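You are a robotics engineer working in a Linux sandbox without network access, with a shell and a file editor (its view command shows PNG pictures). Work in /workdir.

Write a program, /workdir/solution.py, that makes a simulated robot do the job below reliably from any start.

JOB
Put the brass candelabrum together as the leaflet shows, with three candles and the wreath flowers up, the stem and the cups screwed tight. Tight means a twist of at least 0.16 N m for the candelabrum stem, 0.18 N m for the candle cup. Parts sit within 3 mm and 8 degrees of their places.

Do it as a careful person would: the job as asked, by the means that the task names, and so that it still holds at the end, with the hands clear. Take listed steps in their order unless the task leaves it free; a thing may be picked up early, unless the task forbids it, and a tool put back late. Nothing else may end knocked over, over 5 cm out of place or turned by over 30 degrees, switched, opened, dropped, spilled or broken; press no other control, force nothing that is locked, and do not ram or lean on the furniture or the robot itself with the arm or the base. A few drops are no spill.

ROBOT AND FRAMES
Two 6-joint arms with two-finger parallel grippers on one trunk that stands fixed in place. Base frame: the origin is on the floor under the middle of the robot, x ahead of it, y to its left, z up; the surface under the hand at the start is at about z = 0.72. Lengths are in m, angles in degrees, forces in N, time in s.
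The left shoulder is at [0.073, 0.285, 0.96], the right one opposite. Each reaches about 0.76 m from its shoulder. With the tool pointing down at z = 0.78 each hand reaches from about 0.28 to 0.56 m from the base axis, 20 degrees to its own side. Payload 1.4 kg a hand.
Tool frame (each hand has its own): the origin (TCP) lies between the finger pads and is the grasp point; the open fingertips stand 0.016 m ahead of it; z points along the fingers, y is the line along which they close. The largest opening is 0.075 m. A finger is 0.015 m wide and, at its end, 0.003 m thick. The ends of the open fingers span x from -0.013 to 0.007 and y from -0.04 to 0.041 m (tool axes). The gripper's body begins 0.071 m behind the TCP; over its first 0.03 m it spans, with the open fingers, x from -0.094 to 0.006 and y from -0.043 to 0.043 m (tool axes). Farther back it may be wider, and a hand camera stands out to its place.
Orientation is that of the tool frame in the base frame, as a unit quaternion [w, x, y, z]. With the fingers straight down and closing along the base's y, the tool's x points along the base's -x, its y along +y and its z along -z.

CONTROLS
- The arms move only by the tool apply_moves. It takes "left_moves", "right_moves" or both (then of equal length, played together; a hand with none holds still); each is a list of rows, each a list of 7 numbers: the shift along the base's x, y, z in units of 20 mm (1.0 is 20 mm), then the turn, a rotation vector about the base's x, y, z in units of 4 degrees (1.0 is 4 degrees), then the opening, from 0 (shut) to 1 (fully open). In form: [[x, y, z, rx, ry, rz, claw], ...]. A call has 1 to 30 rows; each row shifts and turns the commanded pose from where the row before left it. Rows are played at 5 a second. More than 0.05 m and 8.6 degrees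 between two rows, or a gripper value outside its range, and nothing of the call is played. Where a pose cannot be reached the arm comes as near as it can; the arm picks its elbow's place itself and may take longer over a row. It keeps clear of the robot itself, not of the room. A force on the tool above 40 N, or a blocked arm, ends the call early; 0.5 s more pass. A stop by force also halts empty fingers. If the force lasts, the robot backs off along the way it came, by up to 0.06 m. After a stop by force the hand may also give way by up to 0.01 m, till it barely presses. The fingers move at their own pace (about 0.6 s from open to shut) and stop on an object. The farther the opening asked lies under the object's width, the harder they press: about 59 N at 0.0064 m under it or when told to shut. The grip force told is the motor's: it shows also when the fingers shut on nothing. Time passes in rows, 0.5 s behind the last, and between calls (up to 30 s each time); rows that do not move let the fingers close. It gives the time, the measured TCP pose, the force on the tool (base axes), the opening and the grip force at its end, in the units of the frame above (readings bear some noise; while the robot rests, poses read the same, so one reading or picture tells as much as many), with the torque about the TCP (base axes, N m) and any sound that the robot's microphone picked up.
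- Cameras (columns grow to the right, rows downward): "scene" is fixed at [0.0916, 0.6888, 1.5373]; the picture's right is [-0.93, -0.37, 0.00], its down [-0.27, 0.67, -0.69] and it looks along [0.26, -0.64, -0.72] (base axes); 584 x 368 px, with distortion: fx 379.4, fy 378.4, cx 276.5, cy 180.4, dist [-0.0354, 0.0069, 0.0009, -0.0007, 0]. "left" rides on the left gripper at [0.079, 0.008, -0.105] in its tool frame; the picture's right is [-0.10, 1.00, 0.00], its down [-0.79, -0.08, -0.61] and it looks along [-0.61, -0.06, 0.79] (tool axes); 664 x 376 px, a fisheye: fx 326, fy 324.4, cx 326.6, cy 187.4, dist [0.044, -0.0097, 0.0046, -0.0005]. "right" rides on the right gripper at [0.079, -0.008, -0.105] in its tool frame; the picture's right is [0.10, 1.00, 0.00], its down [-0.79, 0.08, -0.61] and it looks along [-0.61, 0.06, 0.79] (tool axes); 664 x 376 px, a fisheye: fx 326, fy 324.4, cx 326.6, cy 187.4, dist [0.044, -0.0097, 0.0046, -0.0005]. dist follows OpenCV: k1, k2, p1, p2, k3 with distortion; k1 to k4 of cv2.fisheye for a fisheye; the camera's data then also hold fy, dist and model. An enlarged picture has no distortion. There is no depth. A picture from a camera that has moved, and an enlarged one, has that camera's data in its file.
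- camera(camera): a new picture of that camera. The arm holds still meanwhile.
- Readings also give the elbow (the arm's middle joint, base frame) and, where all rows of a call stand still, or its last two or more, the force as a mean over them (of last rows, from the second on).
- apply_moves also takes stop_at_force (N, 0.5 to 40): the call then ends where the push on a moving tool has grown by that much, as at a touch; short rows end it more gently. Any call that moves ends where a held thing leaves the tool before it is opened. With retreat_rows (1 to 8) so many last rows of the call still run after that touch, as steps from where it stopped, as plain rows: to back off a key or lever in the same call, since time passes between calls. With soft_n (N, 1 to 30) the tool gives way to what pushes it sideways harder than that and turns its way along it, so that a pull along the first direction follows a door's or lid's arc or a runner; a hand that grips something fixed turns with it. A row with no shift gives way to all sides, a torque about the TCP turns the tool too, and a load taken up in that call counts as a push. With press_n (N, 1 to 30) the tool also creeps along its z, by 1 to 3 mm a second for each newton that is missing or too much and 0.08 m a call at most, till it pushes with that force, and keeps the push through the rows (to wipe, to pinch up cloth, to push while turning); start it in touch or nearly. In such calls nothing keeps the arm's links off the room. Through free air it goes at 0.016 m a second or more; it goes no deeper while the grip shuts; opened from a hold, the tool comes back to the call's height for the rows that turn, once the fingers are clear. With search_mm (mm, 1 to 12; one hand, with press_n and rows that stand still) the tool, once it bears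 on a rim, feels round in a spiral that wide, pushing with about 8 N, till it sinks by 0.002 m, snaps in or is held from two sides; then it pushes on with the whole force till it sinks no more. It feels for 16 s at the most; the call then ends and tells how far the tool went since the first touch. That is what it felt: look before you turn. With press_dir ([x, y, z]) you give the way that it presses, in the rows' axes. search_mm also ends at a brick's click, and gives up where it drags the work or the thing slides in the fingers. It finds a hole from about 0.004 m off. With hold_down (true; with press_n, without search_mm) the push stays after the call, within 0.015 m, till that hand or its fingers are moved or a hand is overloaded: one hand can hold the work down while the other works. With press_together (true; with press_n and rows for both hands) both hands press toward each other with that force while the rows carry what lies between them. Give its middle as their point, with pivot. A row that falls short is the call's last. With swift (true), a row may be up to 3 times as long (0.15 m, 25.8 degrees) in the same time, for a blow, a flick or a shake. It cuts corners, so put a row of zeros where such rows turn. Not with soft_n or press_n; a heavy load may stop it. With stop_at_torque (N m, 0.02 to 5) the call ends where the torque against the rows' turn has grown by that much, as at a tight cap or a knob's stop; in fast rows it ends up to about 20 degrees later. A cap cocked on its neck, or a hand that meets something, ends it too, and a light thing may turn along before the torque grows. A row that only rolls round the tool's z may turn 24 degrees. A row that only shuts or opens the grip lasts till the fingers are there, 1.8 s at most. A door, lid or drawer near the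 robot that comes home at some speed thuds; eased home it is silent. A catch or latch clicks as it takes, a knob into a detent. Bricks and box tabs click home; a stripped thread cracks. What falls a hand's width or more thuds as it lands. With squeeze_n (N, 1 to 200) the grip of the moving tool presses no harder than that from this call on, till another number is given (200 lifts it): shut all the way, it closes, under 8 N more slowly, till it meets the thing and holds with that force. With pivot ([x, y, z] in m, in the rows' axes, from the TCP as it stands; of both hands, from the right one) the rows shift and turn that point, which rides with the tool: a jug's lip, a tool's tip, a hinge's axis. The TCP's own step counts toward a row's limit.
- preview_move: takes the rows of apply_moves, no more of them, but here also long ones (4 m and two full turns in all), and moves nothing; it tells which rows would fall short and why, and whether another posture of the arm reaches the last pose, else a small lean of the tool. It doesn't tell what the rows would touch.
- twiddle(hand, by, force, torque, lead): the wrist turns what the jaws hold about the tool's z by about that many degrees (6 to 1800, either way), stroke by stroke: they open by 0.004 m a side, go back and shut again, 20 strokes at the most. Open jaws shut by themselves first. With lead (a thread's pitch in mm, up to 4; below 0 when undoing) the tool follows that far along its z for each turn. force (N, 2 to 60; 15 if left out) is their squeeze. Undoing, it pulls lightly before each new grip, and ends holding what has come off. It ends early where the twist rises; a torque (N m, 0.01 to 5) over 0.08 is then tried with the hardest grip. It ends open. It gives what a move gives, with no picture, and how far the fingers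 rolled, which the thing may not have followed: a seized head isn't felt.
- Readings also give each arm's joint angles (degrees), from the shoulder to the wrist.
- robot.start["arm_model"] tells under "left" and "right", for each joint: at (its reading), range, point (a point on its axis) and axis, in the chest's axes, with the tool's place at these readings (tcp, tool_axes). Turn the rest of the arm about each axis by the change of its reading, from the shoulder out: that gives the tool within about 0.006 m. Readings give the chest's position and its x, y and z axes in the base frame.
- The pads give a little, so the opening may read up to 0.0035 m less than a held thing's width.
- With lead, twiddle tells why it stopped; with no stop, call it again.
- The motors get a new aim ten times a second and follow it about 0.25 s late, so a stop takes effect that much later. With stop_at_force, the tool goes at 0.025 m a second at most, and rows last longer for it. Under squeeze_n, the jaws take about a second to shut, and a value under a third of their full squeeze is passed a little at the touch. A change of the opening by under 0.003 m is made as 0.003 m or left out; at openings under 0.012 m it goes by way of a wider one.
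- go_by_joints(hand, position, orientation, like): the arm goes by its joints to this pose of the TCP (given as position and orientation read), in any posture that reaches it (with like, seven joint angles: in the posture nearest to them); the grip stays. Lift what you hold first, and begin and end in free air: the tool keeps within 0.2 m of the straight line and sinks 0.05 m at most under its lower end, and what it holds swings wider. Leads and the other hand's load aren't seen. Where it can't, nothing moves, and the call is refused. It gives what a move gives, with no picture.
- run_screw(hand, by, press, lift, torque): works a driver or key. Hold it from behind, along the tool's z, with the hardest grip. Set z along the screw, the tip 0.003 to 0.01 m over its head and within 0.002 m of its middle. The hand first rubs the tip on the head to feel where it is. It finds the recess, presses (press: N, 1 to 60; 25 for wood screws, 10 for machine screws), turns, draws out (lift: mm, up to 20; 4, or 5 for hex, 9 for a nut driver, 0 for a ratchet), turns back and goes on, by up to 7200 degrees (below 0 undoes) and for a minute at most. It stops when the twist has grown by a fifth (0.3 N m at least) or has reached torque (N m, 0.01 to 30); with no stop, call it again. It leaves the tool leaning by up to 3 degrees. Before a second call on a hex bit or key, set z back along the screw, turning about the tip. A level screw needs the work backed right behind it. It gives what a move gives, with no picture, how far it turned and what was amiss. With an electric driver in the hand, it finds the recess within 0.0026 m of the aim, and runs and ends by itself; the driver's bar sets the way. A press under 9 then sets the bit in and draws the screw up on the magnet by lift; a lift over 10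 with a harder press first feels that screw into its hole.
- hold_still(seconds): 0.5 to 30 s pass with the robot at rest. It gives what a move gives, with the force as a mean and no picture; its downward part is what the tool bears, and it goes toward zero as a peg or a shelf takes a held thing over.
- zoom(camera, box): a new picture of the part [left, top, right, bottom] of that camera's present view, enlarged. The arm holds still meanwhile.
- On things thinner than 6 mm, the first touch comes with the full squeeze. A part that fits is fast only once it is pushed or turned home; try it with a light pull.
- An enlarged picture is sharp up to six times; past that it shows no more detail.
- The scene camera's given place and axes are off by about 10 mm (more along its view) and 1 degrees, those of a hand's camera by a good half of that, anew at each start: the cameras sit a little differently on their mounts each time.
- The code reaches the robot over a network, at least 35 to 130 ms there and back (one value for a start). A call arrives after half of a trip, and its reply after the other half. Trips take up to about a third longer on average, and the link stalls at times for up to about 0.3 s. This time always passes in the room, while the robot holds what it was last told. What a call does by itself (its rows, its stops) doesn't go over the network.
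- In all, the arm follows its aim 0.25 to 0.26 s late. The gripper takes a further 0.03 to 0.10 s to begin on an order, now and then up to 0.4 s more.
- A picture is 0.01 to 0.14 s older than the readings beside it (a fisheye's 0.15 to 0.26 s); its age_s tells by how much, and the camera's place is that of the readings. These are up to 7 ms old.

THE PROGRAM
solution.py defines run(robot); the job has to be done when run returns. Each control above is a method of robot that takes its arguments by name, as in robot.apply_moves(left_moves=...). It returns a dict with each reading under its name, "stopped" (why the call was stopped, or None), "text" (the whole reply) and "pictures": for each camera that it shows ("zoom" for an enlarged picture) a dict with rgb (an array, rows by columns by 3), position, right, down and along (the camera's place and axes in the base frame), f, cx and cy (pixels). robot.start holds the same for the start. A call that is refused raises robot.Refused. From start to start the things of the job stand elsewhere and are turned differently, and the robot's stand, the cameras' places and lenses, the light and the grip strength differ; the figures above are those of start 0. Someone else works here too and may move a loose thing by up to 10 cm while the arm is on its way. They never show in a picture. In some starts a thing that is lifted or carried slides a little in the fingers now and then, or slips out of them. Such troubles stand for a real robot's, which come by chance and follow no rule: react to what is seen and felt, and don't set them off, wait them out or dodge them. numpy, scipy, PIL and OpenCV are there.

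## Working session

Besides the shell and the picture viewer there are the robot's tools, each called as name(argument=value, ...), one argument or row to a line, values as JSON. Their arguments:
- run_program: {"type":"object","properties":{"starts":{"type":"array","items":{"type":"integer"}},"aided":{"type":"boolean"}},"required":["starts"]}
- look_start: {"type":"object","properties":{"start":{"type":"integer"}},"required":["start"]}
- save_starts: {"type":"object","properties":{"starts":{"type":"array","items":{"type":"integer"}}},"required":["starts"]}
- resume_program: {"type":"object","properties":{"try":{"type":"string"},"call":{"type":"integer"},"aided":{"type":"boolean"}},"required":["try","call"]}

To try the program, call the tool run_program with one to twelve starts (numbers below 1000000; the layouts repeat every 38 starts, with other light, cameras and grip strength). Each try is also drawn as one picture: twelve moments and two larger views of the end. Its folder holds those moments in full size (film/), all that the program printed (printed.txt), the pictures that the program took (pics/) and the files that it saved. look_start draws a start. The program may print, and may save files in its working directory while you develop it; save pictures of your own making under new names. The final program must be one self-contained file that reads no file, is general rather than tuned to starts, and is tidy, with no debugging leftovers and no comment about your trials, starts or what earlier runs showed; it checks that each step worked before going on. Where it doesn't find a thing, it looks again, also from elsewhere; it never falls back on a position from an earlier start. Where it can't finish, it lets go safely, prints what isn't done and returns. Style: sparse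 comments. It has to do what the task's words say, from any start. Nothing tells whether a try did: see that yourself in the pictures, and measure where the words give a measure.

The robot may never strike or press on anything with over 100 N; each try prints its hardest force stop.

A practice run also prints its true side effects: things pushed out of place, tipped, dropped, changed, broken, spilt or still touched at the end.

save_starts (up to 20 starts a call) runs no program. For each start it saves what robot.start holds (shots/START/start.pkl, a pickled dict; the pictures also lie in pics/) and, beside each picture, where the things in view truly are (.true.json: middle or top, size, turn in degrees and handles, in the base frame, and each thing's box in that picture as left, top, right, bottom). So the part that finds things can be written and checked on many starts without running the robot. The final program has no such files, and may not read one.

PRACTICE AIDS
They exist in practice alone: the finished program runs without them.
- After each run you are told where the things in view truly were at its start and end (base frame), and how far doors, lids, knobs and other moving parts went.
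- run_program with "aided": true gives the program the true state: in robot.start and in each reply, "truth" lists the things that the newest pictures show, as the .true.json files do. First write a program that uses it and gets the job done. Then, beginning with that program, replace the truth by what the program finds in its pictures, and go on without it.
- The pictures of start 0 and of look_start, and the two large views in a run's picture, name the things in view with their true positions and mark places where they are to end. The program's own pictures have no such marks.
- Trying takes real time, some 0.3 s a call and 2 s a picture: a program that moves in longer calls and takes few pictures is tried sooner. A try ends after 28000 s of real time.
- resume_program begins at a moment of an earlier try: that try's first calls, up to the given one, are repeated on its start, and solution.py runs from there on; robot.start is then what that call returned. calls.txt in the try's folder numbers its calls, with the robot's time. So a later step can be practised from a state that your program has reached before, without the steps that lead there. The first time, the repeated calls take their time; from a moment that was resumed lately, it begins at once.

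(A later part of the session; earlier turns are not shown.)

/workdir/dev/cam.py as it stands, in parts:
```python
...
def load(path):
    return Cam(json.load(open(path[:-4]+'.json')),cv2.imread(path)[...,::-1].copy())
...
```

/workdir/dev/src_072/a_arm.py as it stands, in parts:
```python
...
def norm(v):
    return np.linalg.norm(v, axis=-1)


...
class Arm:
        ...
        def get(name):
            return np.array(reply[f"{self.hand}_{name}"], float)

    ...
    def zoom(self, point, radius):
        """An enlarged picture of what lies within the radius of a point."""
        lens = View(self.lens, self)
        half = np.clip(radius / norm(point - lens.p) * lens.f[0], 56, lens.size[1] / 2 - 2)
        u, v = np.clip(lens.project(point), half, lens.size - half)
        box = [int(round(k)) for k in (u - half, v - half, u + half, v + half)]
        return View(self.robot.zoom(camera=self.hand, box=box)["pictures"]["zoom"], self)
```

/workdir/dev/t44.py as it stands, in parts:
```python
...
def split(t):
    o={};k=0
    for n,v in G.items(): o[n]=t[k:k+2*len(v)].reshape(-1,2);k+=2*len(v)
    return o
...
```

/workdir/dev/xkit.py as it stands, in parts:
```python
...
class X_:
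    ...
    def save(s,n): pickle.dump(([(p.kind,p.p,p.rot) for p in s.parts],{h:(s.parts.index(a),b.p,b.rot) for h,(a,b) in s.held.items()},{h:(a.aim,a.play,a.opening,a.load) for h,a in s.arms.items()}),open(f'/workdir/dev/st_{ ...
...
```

View /tmp/end079.png

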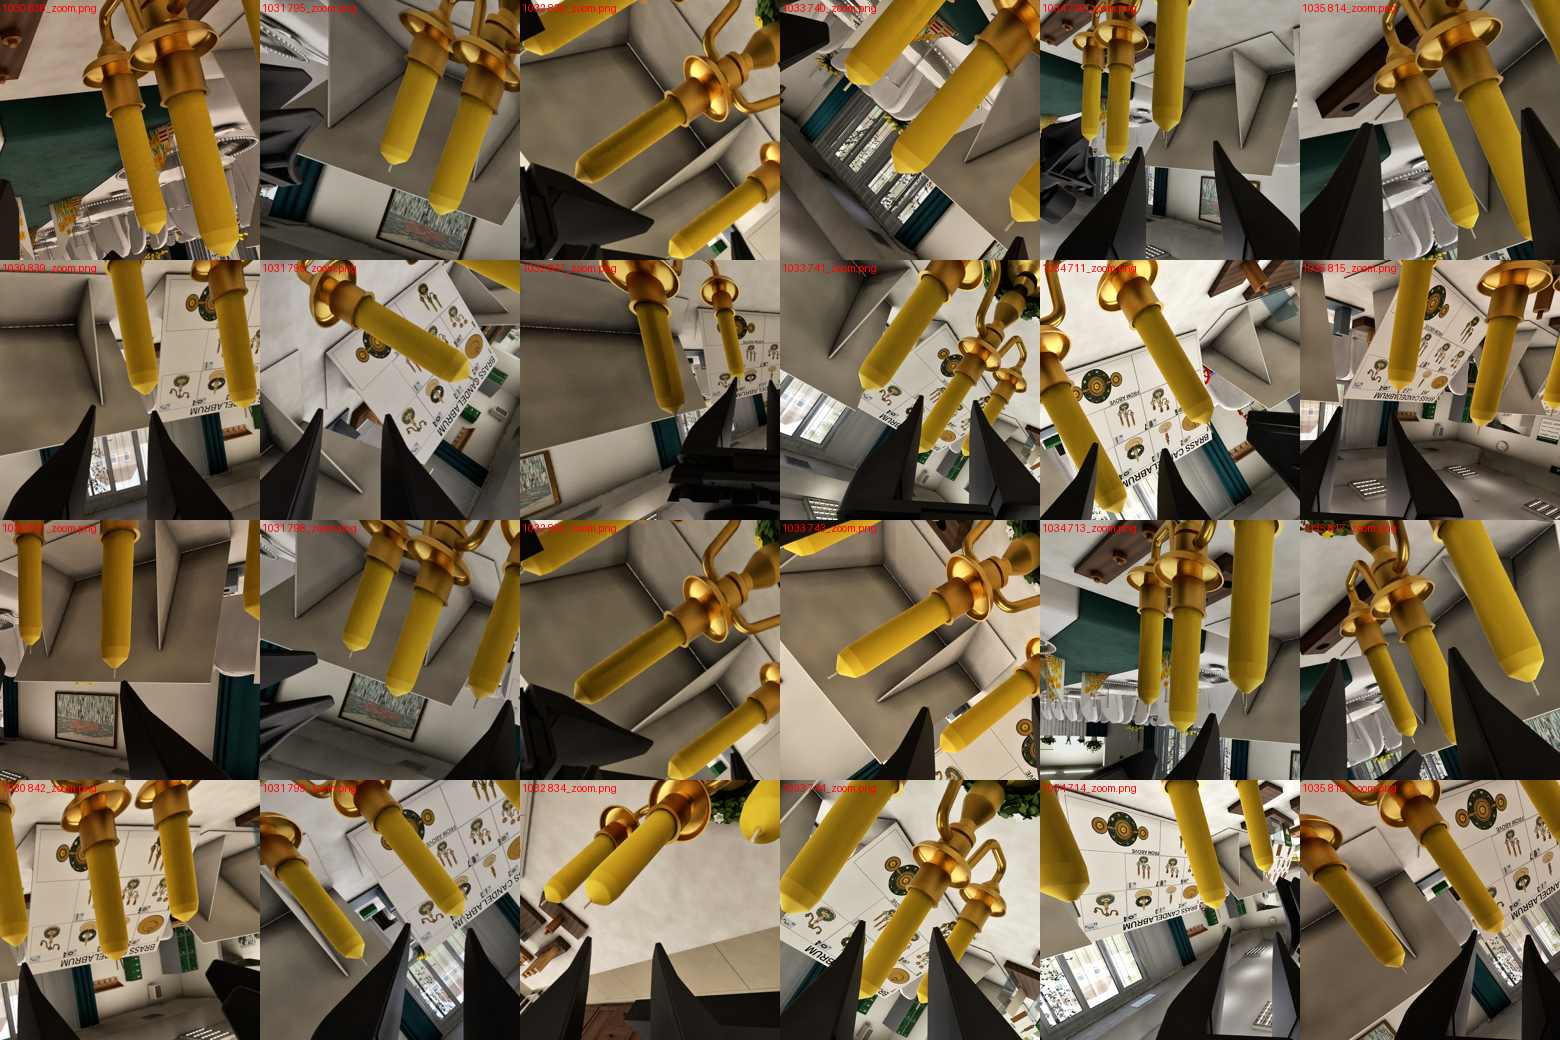

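```bash
cd /workdir && cat runs/079_start1030/pics/842_zoom.json | head -c 700; cat > dev/wr.py <<'E'
import sys,glob,json,numpy as np
from PIL import Image, ImageDraw
run=sys.argv[1];P=dict((a.split(':')[0],[float(v) for v in a.split(':')[1].split(',')]) for a in sys.argv[2:])
W=250;out=Image.new('RGB',(W*len(P),W*2))
for i,(s,xy) in enumerate(P.items()):
    p=np.array(xy+[.74]);k=0;last=1e9
    for f in sorted(glob.glob(f'runs/{run}_start{s}/pics/*.png'),key=lambda f:-int(f.split('/')[-1].split('_')[0])):
        try:c=json.load(open(f[:-3]+'json'))
        except Exception: continue
        n=int(f.split('/')[-1].split('_')[0])
        d=p-np.array(c['position']);v=np.array([d@c['right'],d@c['down'],d@c['along']])
        if v[2]<.05 or n>last-30:continue
        fo=c.get('f',c.get('fx'));im=Image.open(f).convert('RGB')
        q=v[:2]/v[2]
        if 'zoom' not in f and 'scene' not in f:q=q/np.hypot(*q)*np.arctan(np.hypot(*q))
        u=q*fo+[c['cx'],c['cy']];r=.075*fo/np.linalg.norm(d)
        if r<50 or not(r*.5<u[0]<im.width-r*.5 and r*.5<u[1]<im.height-r*.5):continue
        im=im.crop([int(u[0]-r),int(u[1]-r),int(u[0]+r),int(u[1]+r)]).resize((W,W));ImageDraw.Draw(im).text((2,2),f'{s} '+f.split('/')[-1],fill='red')
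        out.paste(im,(i*W,k*W));k+=1;last=n
        if k==2:break
out.save('/tmp/wr.png')
E
python3 dev/wr.py 079 1030:.35,.013 1031:.389,-.021 1032:.444,.006 1033:.464,-.007 1034:.33,-.023 1035:.365,-.021
```

```text
{"position": [0.1952, -0.1477, 0.9646], "right": [-0.3327, 0.9292, 0.1609], "down": [-0.0393, -0.1842, 0.9821], "along": [0.9423, 0.3203, 0.0978], "f": 631.4, "cx": -12.5, "cy": 518.6, "age_s": 0.202}
```

View /tmp/wr.png

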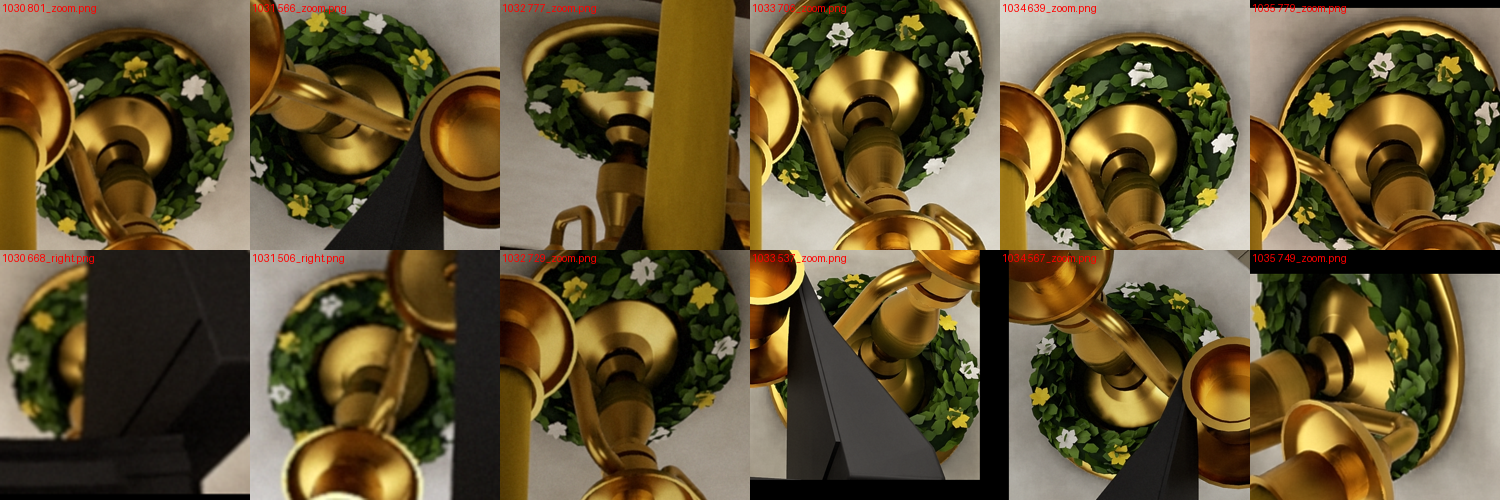

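run_program(
  starts=[1036,1037,1026,1027,1028,1029],
)

```text
start 1036: the program ran to its end; ended at 1731 s after 807 calls; force stops 0; side effects: none; picture: runs/080_start1036/film.png
truly, at the start (base frame, m): candelabrum foot middle [0.497, 0.104, 0.738], turned 2.0 degrees; box wreath middle [0.421, 0.286, 0.73], turned 126.0 degrees; cross arm middle [0.543, 0.47, 0.771], turned 32.0 degrees; drip pan middle [0.445, -0.104, 0.731], turned 133.0 degrees; table candle middle [0.546, -0.05, 0.783], turned -68.0 degrees; drip pan middle [0.371, 0.059, 0.726], turned 18.0 degrees; table candle middle [0.574, -0.12, 0.783], turned -68.0 degrees; drip pan middle [0.446, -0.339, 0.726], turned 116.0 degrees; table candle middle [0.602, -0.189, 0.783], turned -68.0 degrees; candelabrum stem middle [0.573, 0.308, 0.734], turned 93.0 degrees; candle cup middle [0.642, 0.067, 0.734], turned 92.0 degrees; candle cup middle [0.475, -0.2, 0.734], turned -100.0 degrees; candle cup middle [0.338, -0.28, 0.734], turned 58.0 degrees; drip pan board middle [0.41, -0.195, 0.731], turned -90.0 degrees; candle block middle [0.574, -0.12, 0.733], turned -68.0 degrees
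truly, at the end (base frame, m): candelabrum foot middle [0.352, 0.161, 0.738], turned -68.0 degrees; box wreath middle [0.353, 0.16, 0.736], turned 107.0 degrees; cross arm middle [0.351, 0.16, 0.806], turned -51.0 degrees; drip pan middle [0.296, 0.228, 0.819], turned -156.0 degrees; table candle middle [0.352, 0.16, 0.911], turned -39.0 degrees; drip pan middle [0.408, 0.092, 0.819], turned 30.0 degrees; table candle middle [0.407, 0.092, 0.887], turned -37.0 degrees; drip pan middle [0.352, 0.16, 0.843], turned -158.0 degrees; table candle middle [0.296, 0.228, 0.887], turned -6.0 degrees; candelabrum stem middle [0.352, 0.161, 0.796], turned 112.0 degrees; candle cup middle [0.296, 0.228, 0.834], turned -112.0 degrees; candle cup middle [0.352, 0.161, 0.858], turned -151.0 degrees; candle cup middle [0.407, 0.092, 0.834], turned -155.0 degrees; fork middle [0.246, -0.551, 0.766], turned 0.0 degrees; grooved post middle [0.42, 0.62, 0.784], turned 0.0 degrees; drip pan board middle [0.41, -0.195, 0.731], turned -90.0 degrees
The candelabrum is put together.

start 1037: the program ran to its end; ended at 1460 s after 671 calls; force stops 0; side effects: none; picture: runs/080_start1037/film.png
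truly, at the start (base frame, m): candelabrum foot middle [0.495, 0.08, 0.738], turned 15.0 degrees; box wreath middle [0.501, 0.314, 0.73], turned 69.0 degrees; cross arm middle [0.362, 0.486, 0.771], turned -14.0 degrees; drip pan middle [0.267, 0.027, 0.726], turned 92.0 degrees; table candle middle [0.556, -0.092, 0.783], turned -103.0 degrees; drip pan middle [0.346, 0.098, 0.726], turned -98.0 degrees; table candle middle [0.539, -0.165, 0.783], turned -103.0 degrees; drip pan middle [0.432, -0.342, 0.726], turned 2.0 degrees; table candle middle [0.522, -0.239, 0.783], turned -103.0 degrees; candelabrum stem middle [0.292, 0.284, 0.734], turned 52.0 degrees; candle cup middle [0.433, -0.152, 0.734], turned -22.0 degrees; candle cup middle [0.287, -0.199, 0.734], turned -121.0 degrees; candle cup middle [0.35, -0.352, 0.734], turned -174.0 degrees; drip pan board middle [0.36, -0.195, 0.731], turned -90.0 degrees; candle block middle [0.539, -0.165, 0.733], turned -103.0 degrees; rattle leaflet middle [0.721, -0.16, 0.853], turned 90.0 degrees
truly, at the end (base frame, m): candelabrum foot middle [0.372, -0.003, 0.738], turned 14.0 degrees; box wreath middle [0.372, -0.001, 0.736], turned 32.0 degrees; cross arm middle [0.372, -0.002, 0.806], turned -62.0 degrees; drip pan middle [0.372, -0.003, 0.843], turned 131.0 degrees; table candle middle [0.372, -0.003, 0.912], turned -75.0 degrees; drip pan middle [0.332, 0.075, 0.819], turned -123.0 degrees; table candle middle [0.413, -0.081, 0.888], turned -98.0 degrees; drip pan middle [0.413, -0.08, 0.819], turned 30.0 degrees; table candle middle [0.331, 0.075, 0.888], turned -53.0 degrees; candelabrum stem middle [0.372, -0.003, 0.796], turned 116.0 degrees; candle cup middle [0.413, -0.08, 0.834], turned -37.0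 degrees; candle cup middle [0.372, -0.003, 0.858], turned -141.0 degrees; fork middle [0.196, -0.551, 0.766], turned 0.0 degrees; branch stand middle [0.361, 0.485, 0.759], turned -104.0 degrees; grooved post middle [0.37, 0.62, 0.784], turned 0.0 degrees; drip pan board middle [0.36, -0.195, 0.731], turned -90.0 degrees
The candelabrum is put together.

start 1026: the program ran to its end; ended at 1602 s after 741 calls; force stops 0; side effects: none; picture: runs/080_start1026/film.png
truly, at the start (base frame, m): candelabrum foot middle [0.481, -0.039, 0.738], turned -4.0 degrees; box wreath middle [0.356, 0.254, 0.73], turned 133.0 degrees; cross arm middle [0.349, 0.418, 0.771], turned 6.0 degrees; drip pan middle [0.22, -0.347, 0.726], turned 90.0 degrees; table candle middle [0.492, -0.188, 0.783], turned -81.0 degrees; drip pan middle [0.31, -0.095, 0.726], turned 75.0 degrees; table candle middle [0.504, -0.262, 0.783], turned -81.0 degrees; drip pan middle [0.299, -0.368, 0.731], turned 112.0 degrees; table candle middle [0.516, -0.336, 0.783], turned -81.0 degrees; candelabrum stem middle [0.338, 0.089, 0.734], turned -93.0 degrees; candle cup middle [0.392, -0.195, 0.734], turned 175.0 degrees; candle cup middle [0.341, -0.012, 0.734], turned 172.0 degrees; candle cup middle [0.239, -0.2, 0.734], turned -104.0 degrees; drip pan board middle [0.31, -0.245, 0.731], turned -90.0 degrees; candle block middle [0.504, -0.262, 0.733], turned -81.0 degrees; fork middle [0.145, -0.601, 0.766], turned 0.0 degrees
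truly, at the end (base frame, m): candelabrum foot middle [0.424, -0.048, 0.738], turned -4.0 degrees; box wreath middle [0.424, -0.048, 0.736], turned 143.0 degrees; cross arm middle [0.424, -0.048, 0.806], turned -80.0 degrees; drip pan middle [0.424, -0.048, 0.843], turned 47.0 degrees; table candle middle [0.438, -0.135, 0.887], turned -71.0 degrees; drip pan middle [0.438, -0.135, 0.819], turned -23.0 degrees; table candle middle [0.424, -0.049, 0.911], turned -33.0 degrees; drip pan middle [0.409, 0.038, 0.819], turned -99.0 degrees; table candle middle [0.409, 0.039, 0.887], turned -21.0 degrees; candelabrum stem middle [0.424, -0.048, 0.796], turned 134.0 degrees; candle cup middle [0.409, 0.039, 0.834], turned 117.0 degrees; candle cup middle [0.424, -0.048, 0.858], turned 115.0 degrees; candle cup middle [0.438, -0.135, 0.834], turned -175.0 degrees; branch stand middle [0.347, 0.419, 0.759], turned -84.0 degrees; grooved post middle [0.32, 0.57, 0.784], turned 0.0 degrees; fork middle [0.145, -0.601, 0.766], turned 0.0 degrees
The candelabrum is put together.

start 1027: the program ran to its end; ended at 1989 s after 954 calls; force stops 0; side effects: none; picture: runs/080_start1027/film.png
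truly, at the start (base frame, m): candelabrum foot middle [0.232, 0.021, 0.738], turned 5.0 degrees; box wreath middle [0.407, 0.115, 0.73], turned -168.0 degrees; cross arm middle [0.447, 0.319, 0.771], turned -17.0 degrees; drip pan middle [0.406, -0.298, 0.726], turned -157.0 degrees; table candle middle [0.498, -0.189, 0.783], turned -82.0 degrees; drip pan middle [0.236, -0.103, 0.726], turned 114.0 degrees; table candle middle [0.508, -0.263, 0.783], turned -82.0 degrees; drip pan middle [0.241, -0.301, 0.726], turned -116.0 degrees; table candle middle [0.519, -0.337, 0.783], turned -82.0 degrees; candelabrum stem middle [0.278, 0.26, 0.734], turned 150.0 degrees; candle cup middle [0.226, -0.218, 0.734], turned -113.0 degrees; candle cup middle [0.232, -0.409, 0.734], turned 61.0 degrees; candle cup middle [0.456, -0.412, 0.734], turned -166.0 degrees; drip pan board middle [0.31, -0.295, 0.731], turned -90.0 degrees; candle block middle [0.508, -0.263, 0.733], turned -82.0 degrees; branch stand middle [0.447, 0.319, 0.759], turned -107.0 degrees
truly, at the end (base frame, m): candelabrum foot middle [0.344, -0.042, 0.738], turned -45.0 degrees; box wreath middle [0.345, -0.043, 0.736], turned -178.0 degrees; cross arm middle [0.344, -0.043, 0.806], turned -80.0 degrees; drip pan middle [0.359, -0.13, 0.819], turned 166.0 degrees; table candle middle [0.329, 0.043, 0.888], turned -42.0 degrees; drip pan middle [0.329, 0.043, 0.819], turned 150.0 degrees; table candle middle [0.359, -0.13, 0.888], turned -49.0 degrees; drip pan middle [0.343, -0.043, 0.843], turned -138.0 degrees; table candle middle [0.344, -0.043, 0.912], turned -32.0 degrees; candelabrum stem middle [0.344, -0.042, 0.796], turned 128.0 degrees; candle cup middle [0.344, -0.042, 0.858], turned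 42.0 degrees; candle cup middle [0.359, -0.13, 0.834], turned -69.0 degrees; candle cup middle [0.329, 0.044, 0.834], turned 25.0 degrees; grooved post middle [0.32, 0.52, 0.784], turned 0.0 degrees; grooved post middle [0.32, 0.58, 0.784], turned 90.0 degrees; drip pan board middle [0.31, -0.295, 0.731], turned -90.0 degrees
The candelabrum is put together.

start 1028: the program ran to its end; ended at 1467 s after 650 calls; force stops 0; side effects: none; picture: runs/080_start1028/film.png
truly, at the start (base frame, m): candelabrum foot middle [0.332, -0.065, 0.738], turned 34.0 degrees; box wreath middle [0.286, 0.179, 0.73], turned 93.0 degrees; cross arm middle [0.398, 0.378, 0.771], turned 0.0 degrees; drip pan middle [0.483, -0.061, 0.726], turned 171.0 degrees; table candle middle [0.475, -0.253, 0.783], turned -88.0 degrees; drip pan middle [0.21, -0.381, 0.726], turned 106.0 degrees; table candle middle [0.477, -0.328, 0.783], turned -88.0 degrees; drip pan middle [0.301, -0.34, 0.734], turned -81.0 degrees; table candle middle [0.479, -0.403, 0.783], turned -88.0 degrees; candelabrum stem middle [0.426, 0.233, 0.734], turned 156.0 degrees; candle cup middle [0.363, -0.449, 0.734], turned -59.0 degrees; candle cup middle [0.377, -0.268, 0.734], turned 133.0 degrees; candle cup middle [0.485, -0.171, 0.734], turned -96.0 degrees; candle block middle [0.477, -0.328, 0.733], turned -88.0 degrees; drip pan board middle [0.31, -0.295, 0.731], turned -90.0 degrees; rattle leaflet middle [0.671, -0.26, 0.853], turned 90.0 degrees
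truly, at the end (base frame, m): candelabrum foot middle [0.332, -0.066, 0.738], turned 33.0 degrees; box wreath middle [0.332, -0.067, 0.736], turned 113.0 degrees; cross arm middle [0.332, -0.065, 0.806], turned -93.0 degrees; drip pan middle [0.338, 0.023, 0.819], turned -155.0 degrees; table candle middle [0.327, -0.153, 0.888], turned -137.0 degrees; drip pan middle [0.332, -0.066, 0.843], turned 113.0 degrees; table candle middle [0.337, 0.022, 0.888], turned -38.0 degrees; drip pan middle [0.327, -0.153, 0.819], turned 36.0 degrees; table candle middle [0.332, -0.066, 0.911], turned -38.0 degrees; candelabrum stem middle [0.332, -0.066, 0.796], turned 40.0 degrees; candle cup middle [0.332, -0.066, 0.858], turned -66.0 degrees; candle cup middle [0.337, 0.023, 0.834], turned 22.0 degrees; candle cup middle [0.327, -0.153, 0.834], turned -103.0 degrees; grooved post middle [0.32, 0.52, 0.784], turned 0.0 degrees; grooved post middle [0.32, 0.58, 0.784], turned 90.0 degrees; drip pan board middle [0.31, -0.295, 0.731], turned -90.0 degrees
The candelabrum is put together.

start 1029: the program ran to its end; ended at 1742 s after 806 calls; force stops 0; side effects: none; picture: runs/080_start1029/film.png
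truly, at the start (base frame, m): candelabrum foot middle [0.461, -0.03, 0.738], turned 102.0 degrees; box wreath middle [0.381, 0.2, 0.73], turned 115.0 degrees; cross arm middle [0.406, 0.358, 0.771], turned 1.0 degrees; drip pan middle [0.275, -0.039, 0.726], turned -60.0 degrees; table candle middle [0.535, -0.236, 0.783], turned -88.0 degrees; drip pan middle [0.404, -0.334, 0.726], turned 104.0 degrees; table candle middle [0.537, -0.311, 0.783], turned -88.0 degrees; drip pan middle [0.567, -0.471, 0.726], turned 43.0 degrees; table candle middle [0.539, -0.386, 0.783], turned -88.0 degrees; candelabrum stem middle [0.581, 0.016, 0.734], turned -74.0 degrees; candle cup middle [0.42, -0.152, 0.734], turned -18.0 degrees; candle cup middle [0.428, -0.467, 0.734], turned -113.0 degrees; candle cup middle [0.306, -0.152, 0.734], turned -158.0 degrees; drip pan board middle [0.359, -0.303, 0.731], turned -124.0 degrees; candle block middle [0.537, -0.311, 0.733], turned -88.0 degrees; branch stand middle [0.406, 0.358, 0.759], turned -89.0 degrees
truly, at the end (base frame, m): candelabrum foot middle [0.382, 0.008, 0.738], turned 101.0 degrees; box wreath middle [0.383, 0.007, 0.736], turned 107.0 degrees; cross arm middle [0.382, 0.009, 0.806], turned -60.0 degrees; drip pan middle [0.338, 0.085, 0.819], turned -58.0 degrees; table candle middle [0.426, -0.068, 0.888], turned -69.0 degrees; drip pan middle [0.426, -0.067, 0.819], turned 154.0 degrees; table candle middle [0.338, 0.085, 0.888], turned -26.0 degrees; drip pan middle [0.383, 0.009, 0.843], turned 91.0 degrees; table candle middle [0.382, 0.008, 0.912], turned -27.0 degrees; candelabrum stem middle [0.382, 0.008, 0.796], turned -140.0 degrees; candle cup middle [0.426, -0.067, 0.834], turned 57.0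 degrees; candle cup middle [0.338, 0.085, 0.834], turned -124.0 degrees; candle cup middle [0.382, 0.008, 0.858], turned -156.0 degrees; grooved post middle [0.37, 0.52, 0.784], turned 0.0 degrees; branch stand middle [0.405, 0.359, 0.759], turned -89.0 degrees; drip pan board middle [0.359, -0.303, 0.731], turned -124.0 degrees
The candelabrum is put together.
```

```bash
cd /workdir && python3 dev/wr.py 080 1036:.353,.16 1037:.372,-.001 1026:.424,-.048 1027:.345,-.043 1028:.332,-.067 1029:.383,.007; for d in runs/079_* runs/080_*; do echo $d $(awk '{print $4}' $d/calls.txt | sort | uniq -c | tr '\n' ' '); done; awk 'NF>4' runs/080_start1027/calls.txt | head; grep -n "print(" solution.py; sed -n '/^def run/,$p' solution.py
```

```text
runs/079_start1030 573 apply_moves 78 camera 136 zoom
runs/079_start1031 558 apply_moves 50 camera 138 zoom
runs/079_start1032 574 apply_moves 65 camera 141 zoom
runs/079_start1033 515 apply_moves 28 camera 151 zoom
runs/079_start1034 489 apply_moves 28 camera 146 zoom
runs/079_start1035 556 apply_moves 54 camera 155 zoom
runs/080_start1026 554 apply_moves 54 camera 133 zoom
runs/080_start1027 667 apply_moves 55 camera 232 zoom
runs/080_start1028 482 apply_moves 28 camera 140 zoom
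runs/080_start1029 577 apply_moves 81 camera 148 zoom
runs/080_start1036 581 apply_moves 53 camera 173 zoom
runs/080_start1037 492 apply_moves 28 camera 151 zoom
1107:def footprint(pieces, corner=GRID[0, 0], size=GRID.shape[:2]):
1190:                inside = footprint(cut, -np.full(3, n * CELL), (2 * n + 1,) * 2)
1285:        known = ndimage.binary_dilation(footprint(pieces), iterations=3)
1286:        known |= ndimage.binary_dilation(footprint([piece for piece in pieces if piece[:, 2].max() > TABLE + 0.04]), iterations=6)
2356:        print(f"Stopped: {trouble}.")
2359:    print("Not done: " + ", ".join(left) + "." if left else "The candelabrum is put together.")
def run(robot):
    job = Job(robot)
    try:
        job.work()
    except Trouble as trouble:
        print(f"Stopped: {trouble}.")
    job.finish()
    left = [kind for kind, stud in STEPS if (kind, stud) not in job.done]
    print("Not done: " + ", ".join(left) + "." if left else "The candelabrum is put together.")
```

View /tmp/wr.png

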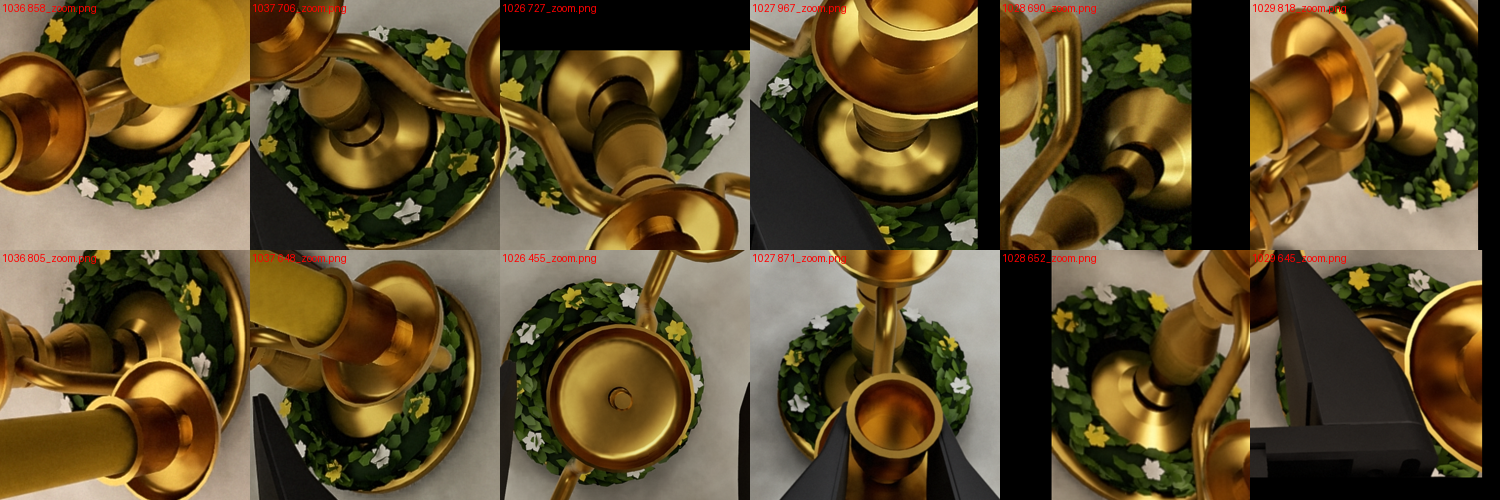

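```bash
cd /workdir && cat src/g_job.py | head -330
```

```text
# ---------------------------------------------------------------- the job

STEPS = [("foot", 0), ("stem", 0), ("wreath", 0), ("cross", 0), ("pan", 1), ("pan", -1), ("pan", 0),
         ("cup", 0), ("cup", 1), ("cup", -1), ("candle", 1), ("candle", -1), ("candle", 0)]
HEIGHTS = {"stem": 0.024, "wreath": 0.006, "cross": 0.097, "pan": 0.117, "cup": 0.12, "candle": 0.134}
THREEFOLD = ("pan", "cup", "candle")
SLIDE = {"stem": 0.008, "wreath": 0.008, "cross": 0.031, "pan": 0.009, "cup": 0.004, "candle": 0.022}
SHORT = {"stem": 0.004, "wreath": 0.004, "cross": 0.0, "pan": 0.002, "cup": 0.004, "candle": 0.0}
KNOBS = {"stem": (0.076, 0.026), "cup": (0.034, 0.0296)}
PITCH = 0.00125
RUN_UP = 900 * DEG


def seat(kind, stud):
    """Where a part belongs: in the frame of the foot or, on an outer stud, in that of the cross arm."""
    return X * SPAN * stud + Z * (HEIGHTS[kind] - 0.121 * abs(stud))


def upright(rot):
    return swing(rot[:, 2], Z) @ rot


class Job(Hands):
    def __init__(self, robot):
        super().__init__(robot)
        self.foot = self.site = self.hidden = self.table = None
        self.mounted, self.done, self.stale = {}, set(), False
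        self.turned = collections.defaultdict(float)

    @property
    def step(self):
        return next((step for step in STEPS if step not in self.done), None)

    # -- the room

    def outlooks(self, scatter):
        return np.clip(SURVEY + self.rng.normal(0, scatter, SURVEY.shape), LOW + 2 * DEG, HIGH - 2 * DEG)

    def explore(self):
        """Calibrates the arms and finds the things on the table."""
        for arm in self.arms:
            arm.follow(arm.sweep(PARK))
        arms = {arm.hand: arm for arm in self.arms}
        seen = {arm.hand: survey(arm, self.outlooks(min(self.setbacks, 1) * DEG)) for arm in self.arms}
        self.hidden = {hand: own_fingers(views) for hand, views in seen.items()}
        views = seen["left"] + seen["right"]
        points, *doubt = calibrate(arms, views, self.hidden)
        self.fixtures = [leaflet(points)]
        scan = Scan(views, self.hidden, doubt=0.002)
        recalibrate(arms, views, [part for part in scan.parts(COUNTS) if part.kind not in ("wreath", "pan") and not scan.propped(part)], *doubt)
        keep(views, "survey")
        self.take_in(Scan(views, self.hidden))

    def take_in(self, scan, perched=None):
        known = [part for part in self.parts if part in (self.foot, perched, *self.mounted.values())]
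        wanted = {kind: n - sum(part.kind == kind for part in known) for kind, n in COUNTS.items()}
        self.parts = known + scan.parts(wanted, known, [solid for solid in self.fixtures if solid.round])
        self.foot = next((part for part in self.parts if part.kind == "foot"), None)
        holders = scan.holders([part for part in self.parts if part not in known])
        self.fixtures += [new for new in holders if distance(np.r_[new.centre[:2], TABLE + 0.004], self.fixtures) > 0]
        if self.table is None:
            self.table = scan.table()
            self.fixtures += surroundings(self.table)
        elif self.step and self.step[0] not in ("foot", "wreath") and not self.loose(self.step[0]):
            self.parts += filter(None, [scan.heaped(self.step[0], self.parts, self.fixtures, self.table)])
        self.clutter = scan.clutter(self.parts)
        for part in filter(inverted, self.parts):
            with contextlib.suppress(Trouble):
                self.park(self.nearer(part).other)
                self.watch(self.nearer(part), ring(part.middle + Z * 0.008, Z, 0.02, 6), (30, 50), [part])
                self.refine(self.nearer(part), part)
        log("scene", [(part.kind, np.round(part.middle, 3).tolist(), round(angle(part.axis, Z) / DEG)) for part in self.parts], self.table.p)

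    def look_again(self):
        """Looks over the table from new places, and finds the candelabrum and the loose parts anew."""
        views = []
        for arm in self.arms:
            if arm.part:
                self.park(arm)
        for arm in (arm for arm in self.arms if not arm.part):
            self.park(arm.other)
            arm.grip(OPENING)
            for q in self.outlooks(3 * DEG):
                solids, skin = self.solids(arm), hand_skin(OPENING)
                if clearance(arm, q, solids, skin) > 0.02 and arm.chain.pose(q)[0][2] > TABLE + 0.13 and route(arm, q, solids, skin) is not None:
                    self.travel(arm, q, rest=2)
                    views.append(arm.look())
            self.park(arm)
        keep(views, "again")
        if len(views) < 4:
            raise Trouble("the hands find no places to look from")
        if self.foot and all(arm.part is not self.foot for arm in self.arms):
            self.find_candelabrum(Scan(views, self.hidden))
        if all(arm.part is None for arm in self.arms):
            perched = self.perched(*self.step) if self.done and self.step else None
            screens = [piece for part in self.mounted.values() if part.kind != "wreath" for piece in part.pieces()]
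            self.take_in(Scan(views, self.hidden, screens), perched)

    def perched(self, kind, stud):
        """The part that was last known over this seat, if it has stayed there; it counts as put on if it sits."""
        place = self.place_of(kind, stud)
        for part in [part for part in self.loose(kind) if norm((part.p - place)[:2]) < 0.07 and part.p[2] > place[2] - 0.02]:
            part.p, part.rot = place, upright(part.rot)
            with contextlib.suppress(Lost):
                if self.sits(self.viewer(part, stud), part, stud):
                    self.mounted[kind, stud] = part
                return part
        return None

    def loose(self, kind):
        return [part for part in self.parts if part.kind == kind and part not in self.mounted.values()]

    def find_candelabrum(self, scan):
        guesses = sorted([*scan.guesses("foot", False), *scan.guesses("wreath", False)], key=lambda pair: -pair[0])
        spins = sorted(YAWS[9:27], key=abs) if self.cross else [0.0]
        others = [part for part in self.mounted.values() if part.kind == "wreath"]
        home, best = self.built(), (0.3, None)
        for p, spin in itertools.product([self.foot.p] + [guess.p for _, guess in guesses[:3]], spins):
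            self.stand(np.r_[p[:2], TABLE], np.eye(3), turn(Z * spin) @ upright(home[-1].rot))
            built = self.built()
            score = fit(built, scan.nearest(built[0]), [self.steadiness(0.006, 0.1)], others, 0.008, 7).shares.mean()
            if score > best[0]:
                best = score, built
            if score > 0.6:
                break
        log("candelabrum", round(best[0], 2), best[1] and (best[1][0].p - home[0].p) * 1e3)
        built = best[1] or home
        self.stand(built[0].p, built[0].rot, built[-1].rot)
        self.site = Part("foot", self.foot.p)
        if best[1] is None:
            raise Lost("the candelabrum is not to be seen")

    # -- the candelabrum

    @property
    def cross(self):
        return self.mounted.get(("cross", 0))

    def base(self, stud):
        return self.cross if stud else self.foot

    def place_of(self, kind, stud=0):
        return self.base(stud).p + self.base(stud).rot @ seat(kind, stud)

    def mouth(self, kind, stud):
        """Where a part first meets its stud or cup."""
        return self.place_of(kind, stud) + self.base(stud).axis * (SLIDE[kind] + SHORT[kind])

    def stand(self, p, rot, cross_rot=None):
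        """Notes the pose of the foot and the turn of the cross arm; what is on them follows."""
        self.foot.p, self.foot.rot = p, rot
        for (kind, stud), part in self.mounted.items():
            part.p = self.place_of(kind, stud)
            part.rot = self.base(stud).rot if kind != "cross" else part.rot if cross_rot is None else cross_rot

    def built(self, without=None):
        """The foot and, once it is on, the cross arm, each as one part with the brass and wax that it bears."""
        shapes = {self.foot: [*SHAPES["foot"]], self.cross: [*SHAPES["cross"]]}
        for (kind, stud), part in self.mounted.items():
            if kind not in ("wreath", "cross") and part is not without:
                shapes[self.base(stud)] += [piece + seat(kind, stud) for piece in SHAPES[kind]]
        return [Part(base.kind, base.p, base.rot, shape) for base, shape in shapes.items() if base]

    def steadiness(self, shift, spin):
        """The covariance of the built parts; the cross arm rocks on the stem until the middle cup is tight."""
        trunk, *crown = self.built()
        spread = spread_of(shift, min(shift, 0.002), 0.005, 1e-3)
        if not crown:
            return spread
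        link = np.eye(12)
        link[6:, :6], link[6:9, 3:6] = np.eye(6), -skew(crown[0].middle - trunk.middle)
        return link @ linalg.block_diag(spread, spread_of(4e-4, 3e-4, 0.01 if ("cup", 0) in self.done else 0.035, spin)) @ link.T

    def free_candle(self, part):
        """Such a candle is looked at whole, as only its tip shows how deep it sits."""
        return part.kind == "candle" and all(arm.part is not part for arm in self.arms)

    def close_up(self, arm, part):
        if part.kind == "wreath":
            return arm.zoom(part.middle, SIZES["wreath"] + 0.015)
        if self.free_candle(part):
            return arm.zoom(part.at(0.042), 0.09)
        return arm.zoom(part.at(min(part.height / 4, 0.02)) + (self.foot.p - part.p) * [0.2, 0.2, 0], max(SIZES[part.kind] + 0.005, 0.06))

    def measure(self, arm, part, stud, views=None, doubt=1.0):
        """Finds the candelabrum and a part near it in close-ups; returns the covariance of their offset."""
        views = views or [self.close_up(hand, part) for hand in self.arms]
        keep(views, part.kind)
        loose = leeway([1e-5 if v.hand == arm.hand else 1.3e-3 for v in views])
        wreath, held = part.kind == "wreath", arm.part is part
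        built, seen = self.built(part), part.copy()
        brass = (self.foot, *self.mounted.values(), part)
        others = [other for other in self.parts if other not in brass or other.kind == "wreath"]
        spreads = [spread_of(0.003, 0.003, 0.05, 0.1 if part.kind == "cross" else 1e-3), self.steadiness(0.002 * doubt, 0.05)]
        if wreath:
            match = seek(built, views, spreads[1:], others, loose)
            for v in views:
                v.p, v.rot = v.fitted
            flowers = fit_flowers(seen, views, spread_of(0.004, 0.002, 0.04, 1) if held else spread_of(0.005, 0.001, 0.01, 1))
            shares, offset = [flowers / 8, *match.shares], np.zeros((3, 3))
        else:
            if held:
                tool = linalg.block_diag(arm.rot, arm.rot)
                spreads[0] = tool * np.square([3e-3 * doubt, 4e-4, 3e-3 * doubt, 0.015, 0.08, 0.015]) @ tool.T
            match = seek([seen, *built], views, spreads, others, loose, [0, len(built)])
            base, effect = built[abs(stud)], np.zeros((3, len(match.covariance)))
            effect[:, :6] = np.c_[np.eye(3), -skew(seen.p - seen.middle)]
            effect[:, 6 + 6 * abs(stud):][:, :6] = -np.c_[np.eye(3), -skew(seen.p - base.middle)]
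            shares, offset = match.shares, effect @ match.covariance @ effect.T
        log("  measure", part.kind, len(views), np.round(shares, 2), round(match.surprise, 1), "sd", np.round(np.sqrt(np.diag(offset)) * 1e3, 1), "hold", np.round((seen.middle - part.middle) @ arm.rot * 1e3, 1), np.round(turn_of(swing(part.axis, seen.axis)) @ arm.rot / DEG, 1), "base", np.round((built[0].at(0.1) - self.foot.at(0.1)) * 1e3, 1), self.cross and np.round(turn_of(self.cross.rot.T @ built[-1].rot) / DEG, 1))
        if max(shares[1:]) < 0.4:
            raise Lost("the candelabrum is not where it was")
        self.stand(built[0].p, built[0].rot, built[-1].rot)
        if stud:
            self.stand(self.foot.p + built[1].p - self.cross.p, self.foot.rot)
        if shares[0] < 0.35:
            return np.eye(3)
        part.p, part.rot = seen.p, seen.rot
        if held:
            arm.hold = seen.within(*arm.pose)
        return offset

    def second_view(self, arm, part, stud, weak):
        """Sets the other hand's camera to look at a seat, across the direction that is least known."""
        skip = [self.foot, part] + [other for key, other in self.mounted.items() if key[1] == stud or key[0] == "cross"]
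        if part.kind == "wreath":
            return self.watch(arm.other, self.place_of("wreath") + FLOWERS, (46, 62), skip[:2])
        heights = (0.004, 0.07, 0.09) if self.free_candle(part) else (-0.012, 0.004, 0.016)
        points = np.vstack([ring(self.mouth(part.kind, stud) + Z * h, Z, 0.016, 4) for h in heights])
        row = (self.cross or part).rot[:, 0] * (part.kind != "stem")
        before = unit(part.p - arm.other.camera()[0])

        def awkward(along):
            same = np.maximum(along @ before, 0) ** 16
            return 3 * (along @ weak) ** 2 + 0.7 * (1 - np.abs(along @ arm.rot[:, 1])) - 1.5 * along[:, 2] + 2 * (along @ row) ** 6 + 2 * same

        self.watch(arm.other, points, (10, 50), skip, awkward)

    def locate(self, arm, part, stud, within=0.0006):
        """Looks from more and more places, till it is known well enough where a part is against its seat."""
        self.stand(self.site.p, self.site.rot)
        views, weak = [self.close_up(arm, part)], unit(part.p - arm.camera()[0])
        matters = [1, 1, 0.3 if part.kind == "candle" and part is arm.part else 1]
        for _ in range(3):
            self.second_view(arm, part, stud, weak)
            views.append(self.close_up(arm.other, part))
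            variances, ways = np.linalg.eigh(self.measure(arm, part, stud, views) * np.outer(matters, matters))
            if variances[-1] < within ** 2:
                self.site.p = np.r_[(self.site.p + self.foot.at(0.1 if self.mounted else 0))[:2] / 2, (self.site.p + self.foot.p)[2] / 2]
                break
            weak = ways[:, -1] if variances[-1] < 1 else weak
        if variances[-1] > 0.003 ** 2:
            raise Lost(f"the {part.kind} is not to be seen at its place")
        return views

    def viewer(self, part, stud):
        """Sets the nearer hand to look at a seat, and returns it."""
        arm = self.nearer(part)
        self.second_view(arm.other, part, stud, np.zeros(3))
        return arm

    def sits(self, arm, part, stud, views=None):
        """Whether a part that has been let go is seen in its place, or on its thread."""
        def home():
            off = part.p - self.place_of(part.kind, stud)
            log("  sits", part.kind, off * 1e3, round(angle(part.axis, Z) / DEG, 1))
            return (norm(off[:2]) < (0.002 if part.kind == "wreath" else 0.003) and off[2] < (0.006 if part.kind in KNOBS else 0.003)
                    and angle(part.axis, self.base(stud).axis) < 7 * DEG)

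        if np.trace(self.measure(arm, part, stud, views)) < 0.001 ** 2 and home():
            return True
        self.locate(arm, part, stud, 0.0008)
        return home()

    def confirm(self, arm, kind, stud, views=None):
        """Checks that a part is still in its place; if not, its step is to be done again."""
        part = self.mounted.pop((kind, stud))
        self.done.remove((kind, stud))
        if not self.sits(arm, part, stud, views):
            raise Lost(f"the {kind} has left its place")
        self.mounted[kind, stud] = part
        self.done.add((kind, stud))

    # -- where to build

    def spots(self, part, radius):
        """Free places on the table, with how free each is."""
        xs, ys = np.arange(radius + 0.015, DEPTH - radius, 0.01), np.arange(radius + 0.04, WIDTH, 0.01)
        grid = self.table.p + np.stack(np.meshgrid(xs, ys, 0), -1).reshape(-1, 3) @ self.table.rot.T
        solids = self.fixtures + self.clutter + [s for other in self.parts if other is not part for s in solids_of(other)]
        room = np.minimum(distance(grid + Z * 0.004, solids, radius + 0.04), distance(grid + Z * 0.03, solids, radius + 0.04))
        return grid[room > radius], room[room > radius] - radius

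    def stud_cost(self, p):
        """How ill places suit a stud: for reach, and for what stands or lies around them."""
        small = [part for part in self.parts if part.kind in THREEFOLD]
        reach = np.array([norm((p - arm.chain.points[0])[..., :2]) for arm in self.arms])
        supplier = int(sum(part.p[1] for part in small) < 0)
        cost = np.maximum(reach.min(0) / 0.04 - 10.5, 0) ** 2 + np.maximum(reach[supplier] / 0.08 - 5.5, 0) ** 2
        cost += np.maximum(8 - p[..., 0] / 0.04, 0) ** 2 + np.maximum(3 - (DEPTH - inward(self.table, p)[..., 0]) / 0.04, 0) ** 2
        for part in small:
            cost += np.maximum((3.4 if part.kind == "candle" else 2.4) - norm((p - part.middle)[..., :2]) / 0.04, 0) ** 2 / 2
        return cost

    def cross_cost(self, p):
        return sum(self.stud_cost(p[..., None, :] + s * SPAN * heading(YAWS)) for s in (1, -1))

    def set_foot(self):
        """Moves the foot to where it stands level and both hands can work on it, unless it is there."""
        foot, moved = self.foot, False
        for _ in range(6):
            arm = next((arm for arm in self.arms if arm.part), None)
            uneven = not arm and (foot.p[2] > TABLE + 0.0045 or angle(foot.axis, Z) > 1.4 * DEG)
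            spots, free = self.spots(None if uneven else foot, SIZES["foot"] + 0.008)
            spots, free = np.vstack([foot.p, spots]), np.r_[0.01, free]
            reach = np.max([norm((spots - hand.chain.points[0])[:, :2]) for hand in self.arms], 0)
            cost = 2 * self.stud_cost(spots) + self.cross_cost(spots).min(1)
            cost += np.maximum(reach / 0.04 - 11, 0) ** 2 + np.maximum(1 - free / 0.025, 0)
            best = 1 + np.argsort(cost[1:])[:30]
            log("spot", uneven, np.round(spots[0], 3), round(cost[0], 1), np.round(spots[best[:1]], 3), cost[best[:1]])
            if not arm and not uneven and (moved or cost[0] < cost.min() + 1.5):
                return
            goals = spots[best].repeat(12, 0), np.tile(turn(np.outer(YAWS[::3], Z)), (len(best), 1, 1)), cost[best].repeat(12), 0.04
            if not arm:
                plan = self.plan(foot, *goals)
                if plan is None:
                    return
                if not self.pick(plan):
```

```bash
cd /workdir && cat > dev/sheet.py <<'E'
import sys,glob
from PIL import Image, ImageDraw
d=sys.argv[1];a,b,step=map(int,sys.argv[2:5]);W=int(sys.argv[5]);C=1560//W
num=lambda f:int(f.split('/')[-1].split('_')[0])
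fs=[f for f in sorted(glob.glob(f'runs/{d}/pics/*zoom.png'),key=num) if a<=num(f)<=b][::step]
out=Image.new('RGB',(W*C,W*((len(fs)+C-1)//C)))
for i,f in enumerate(fs):
    im=Image.open(f).convert('RGB');im.thumbnail((W,W));ImageDraw.Draw(im).text((2,2),str(num(f)),fill='red');out.paste(im,(i%C*W,i//C*W))
out.save(sys.argv[6]);print(len(fs),out.size)
E
python3 dev/sheet.py 080_start1027 0 2000 2 120 /tmp/s1.png; python3 dev/sheet.py 080_start1036 0 2000 2 120 /tmp/s2.png
```

```text
116 (1560, 1080)
87 (1560, 840)
```

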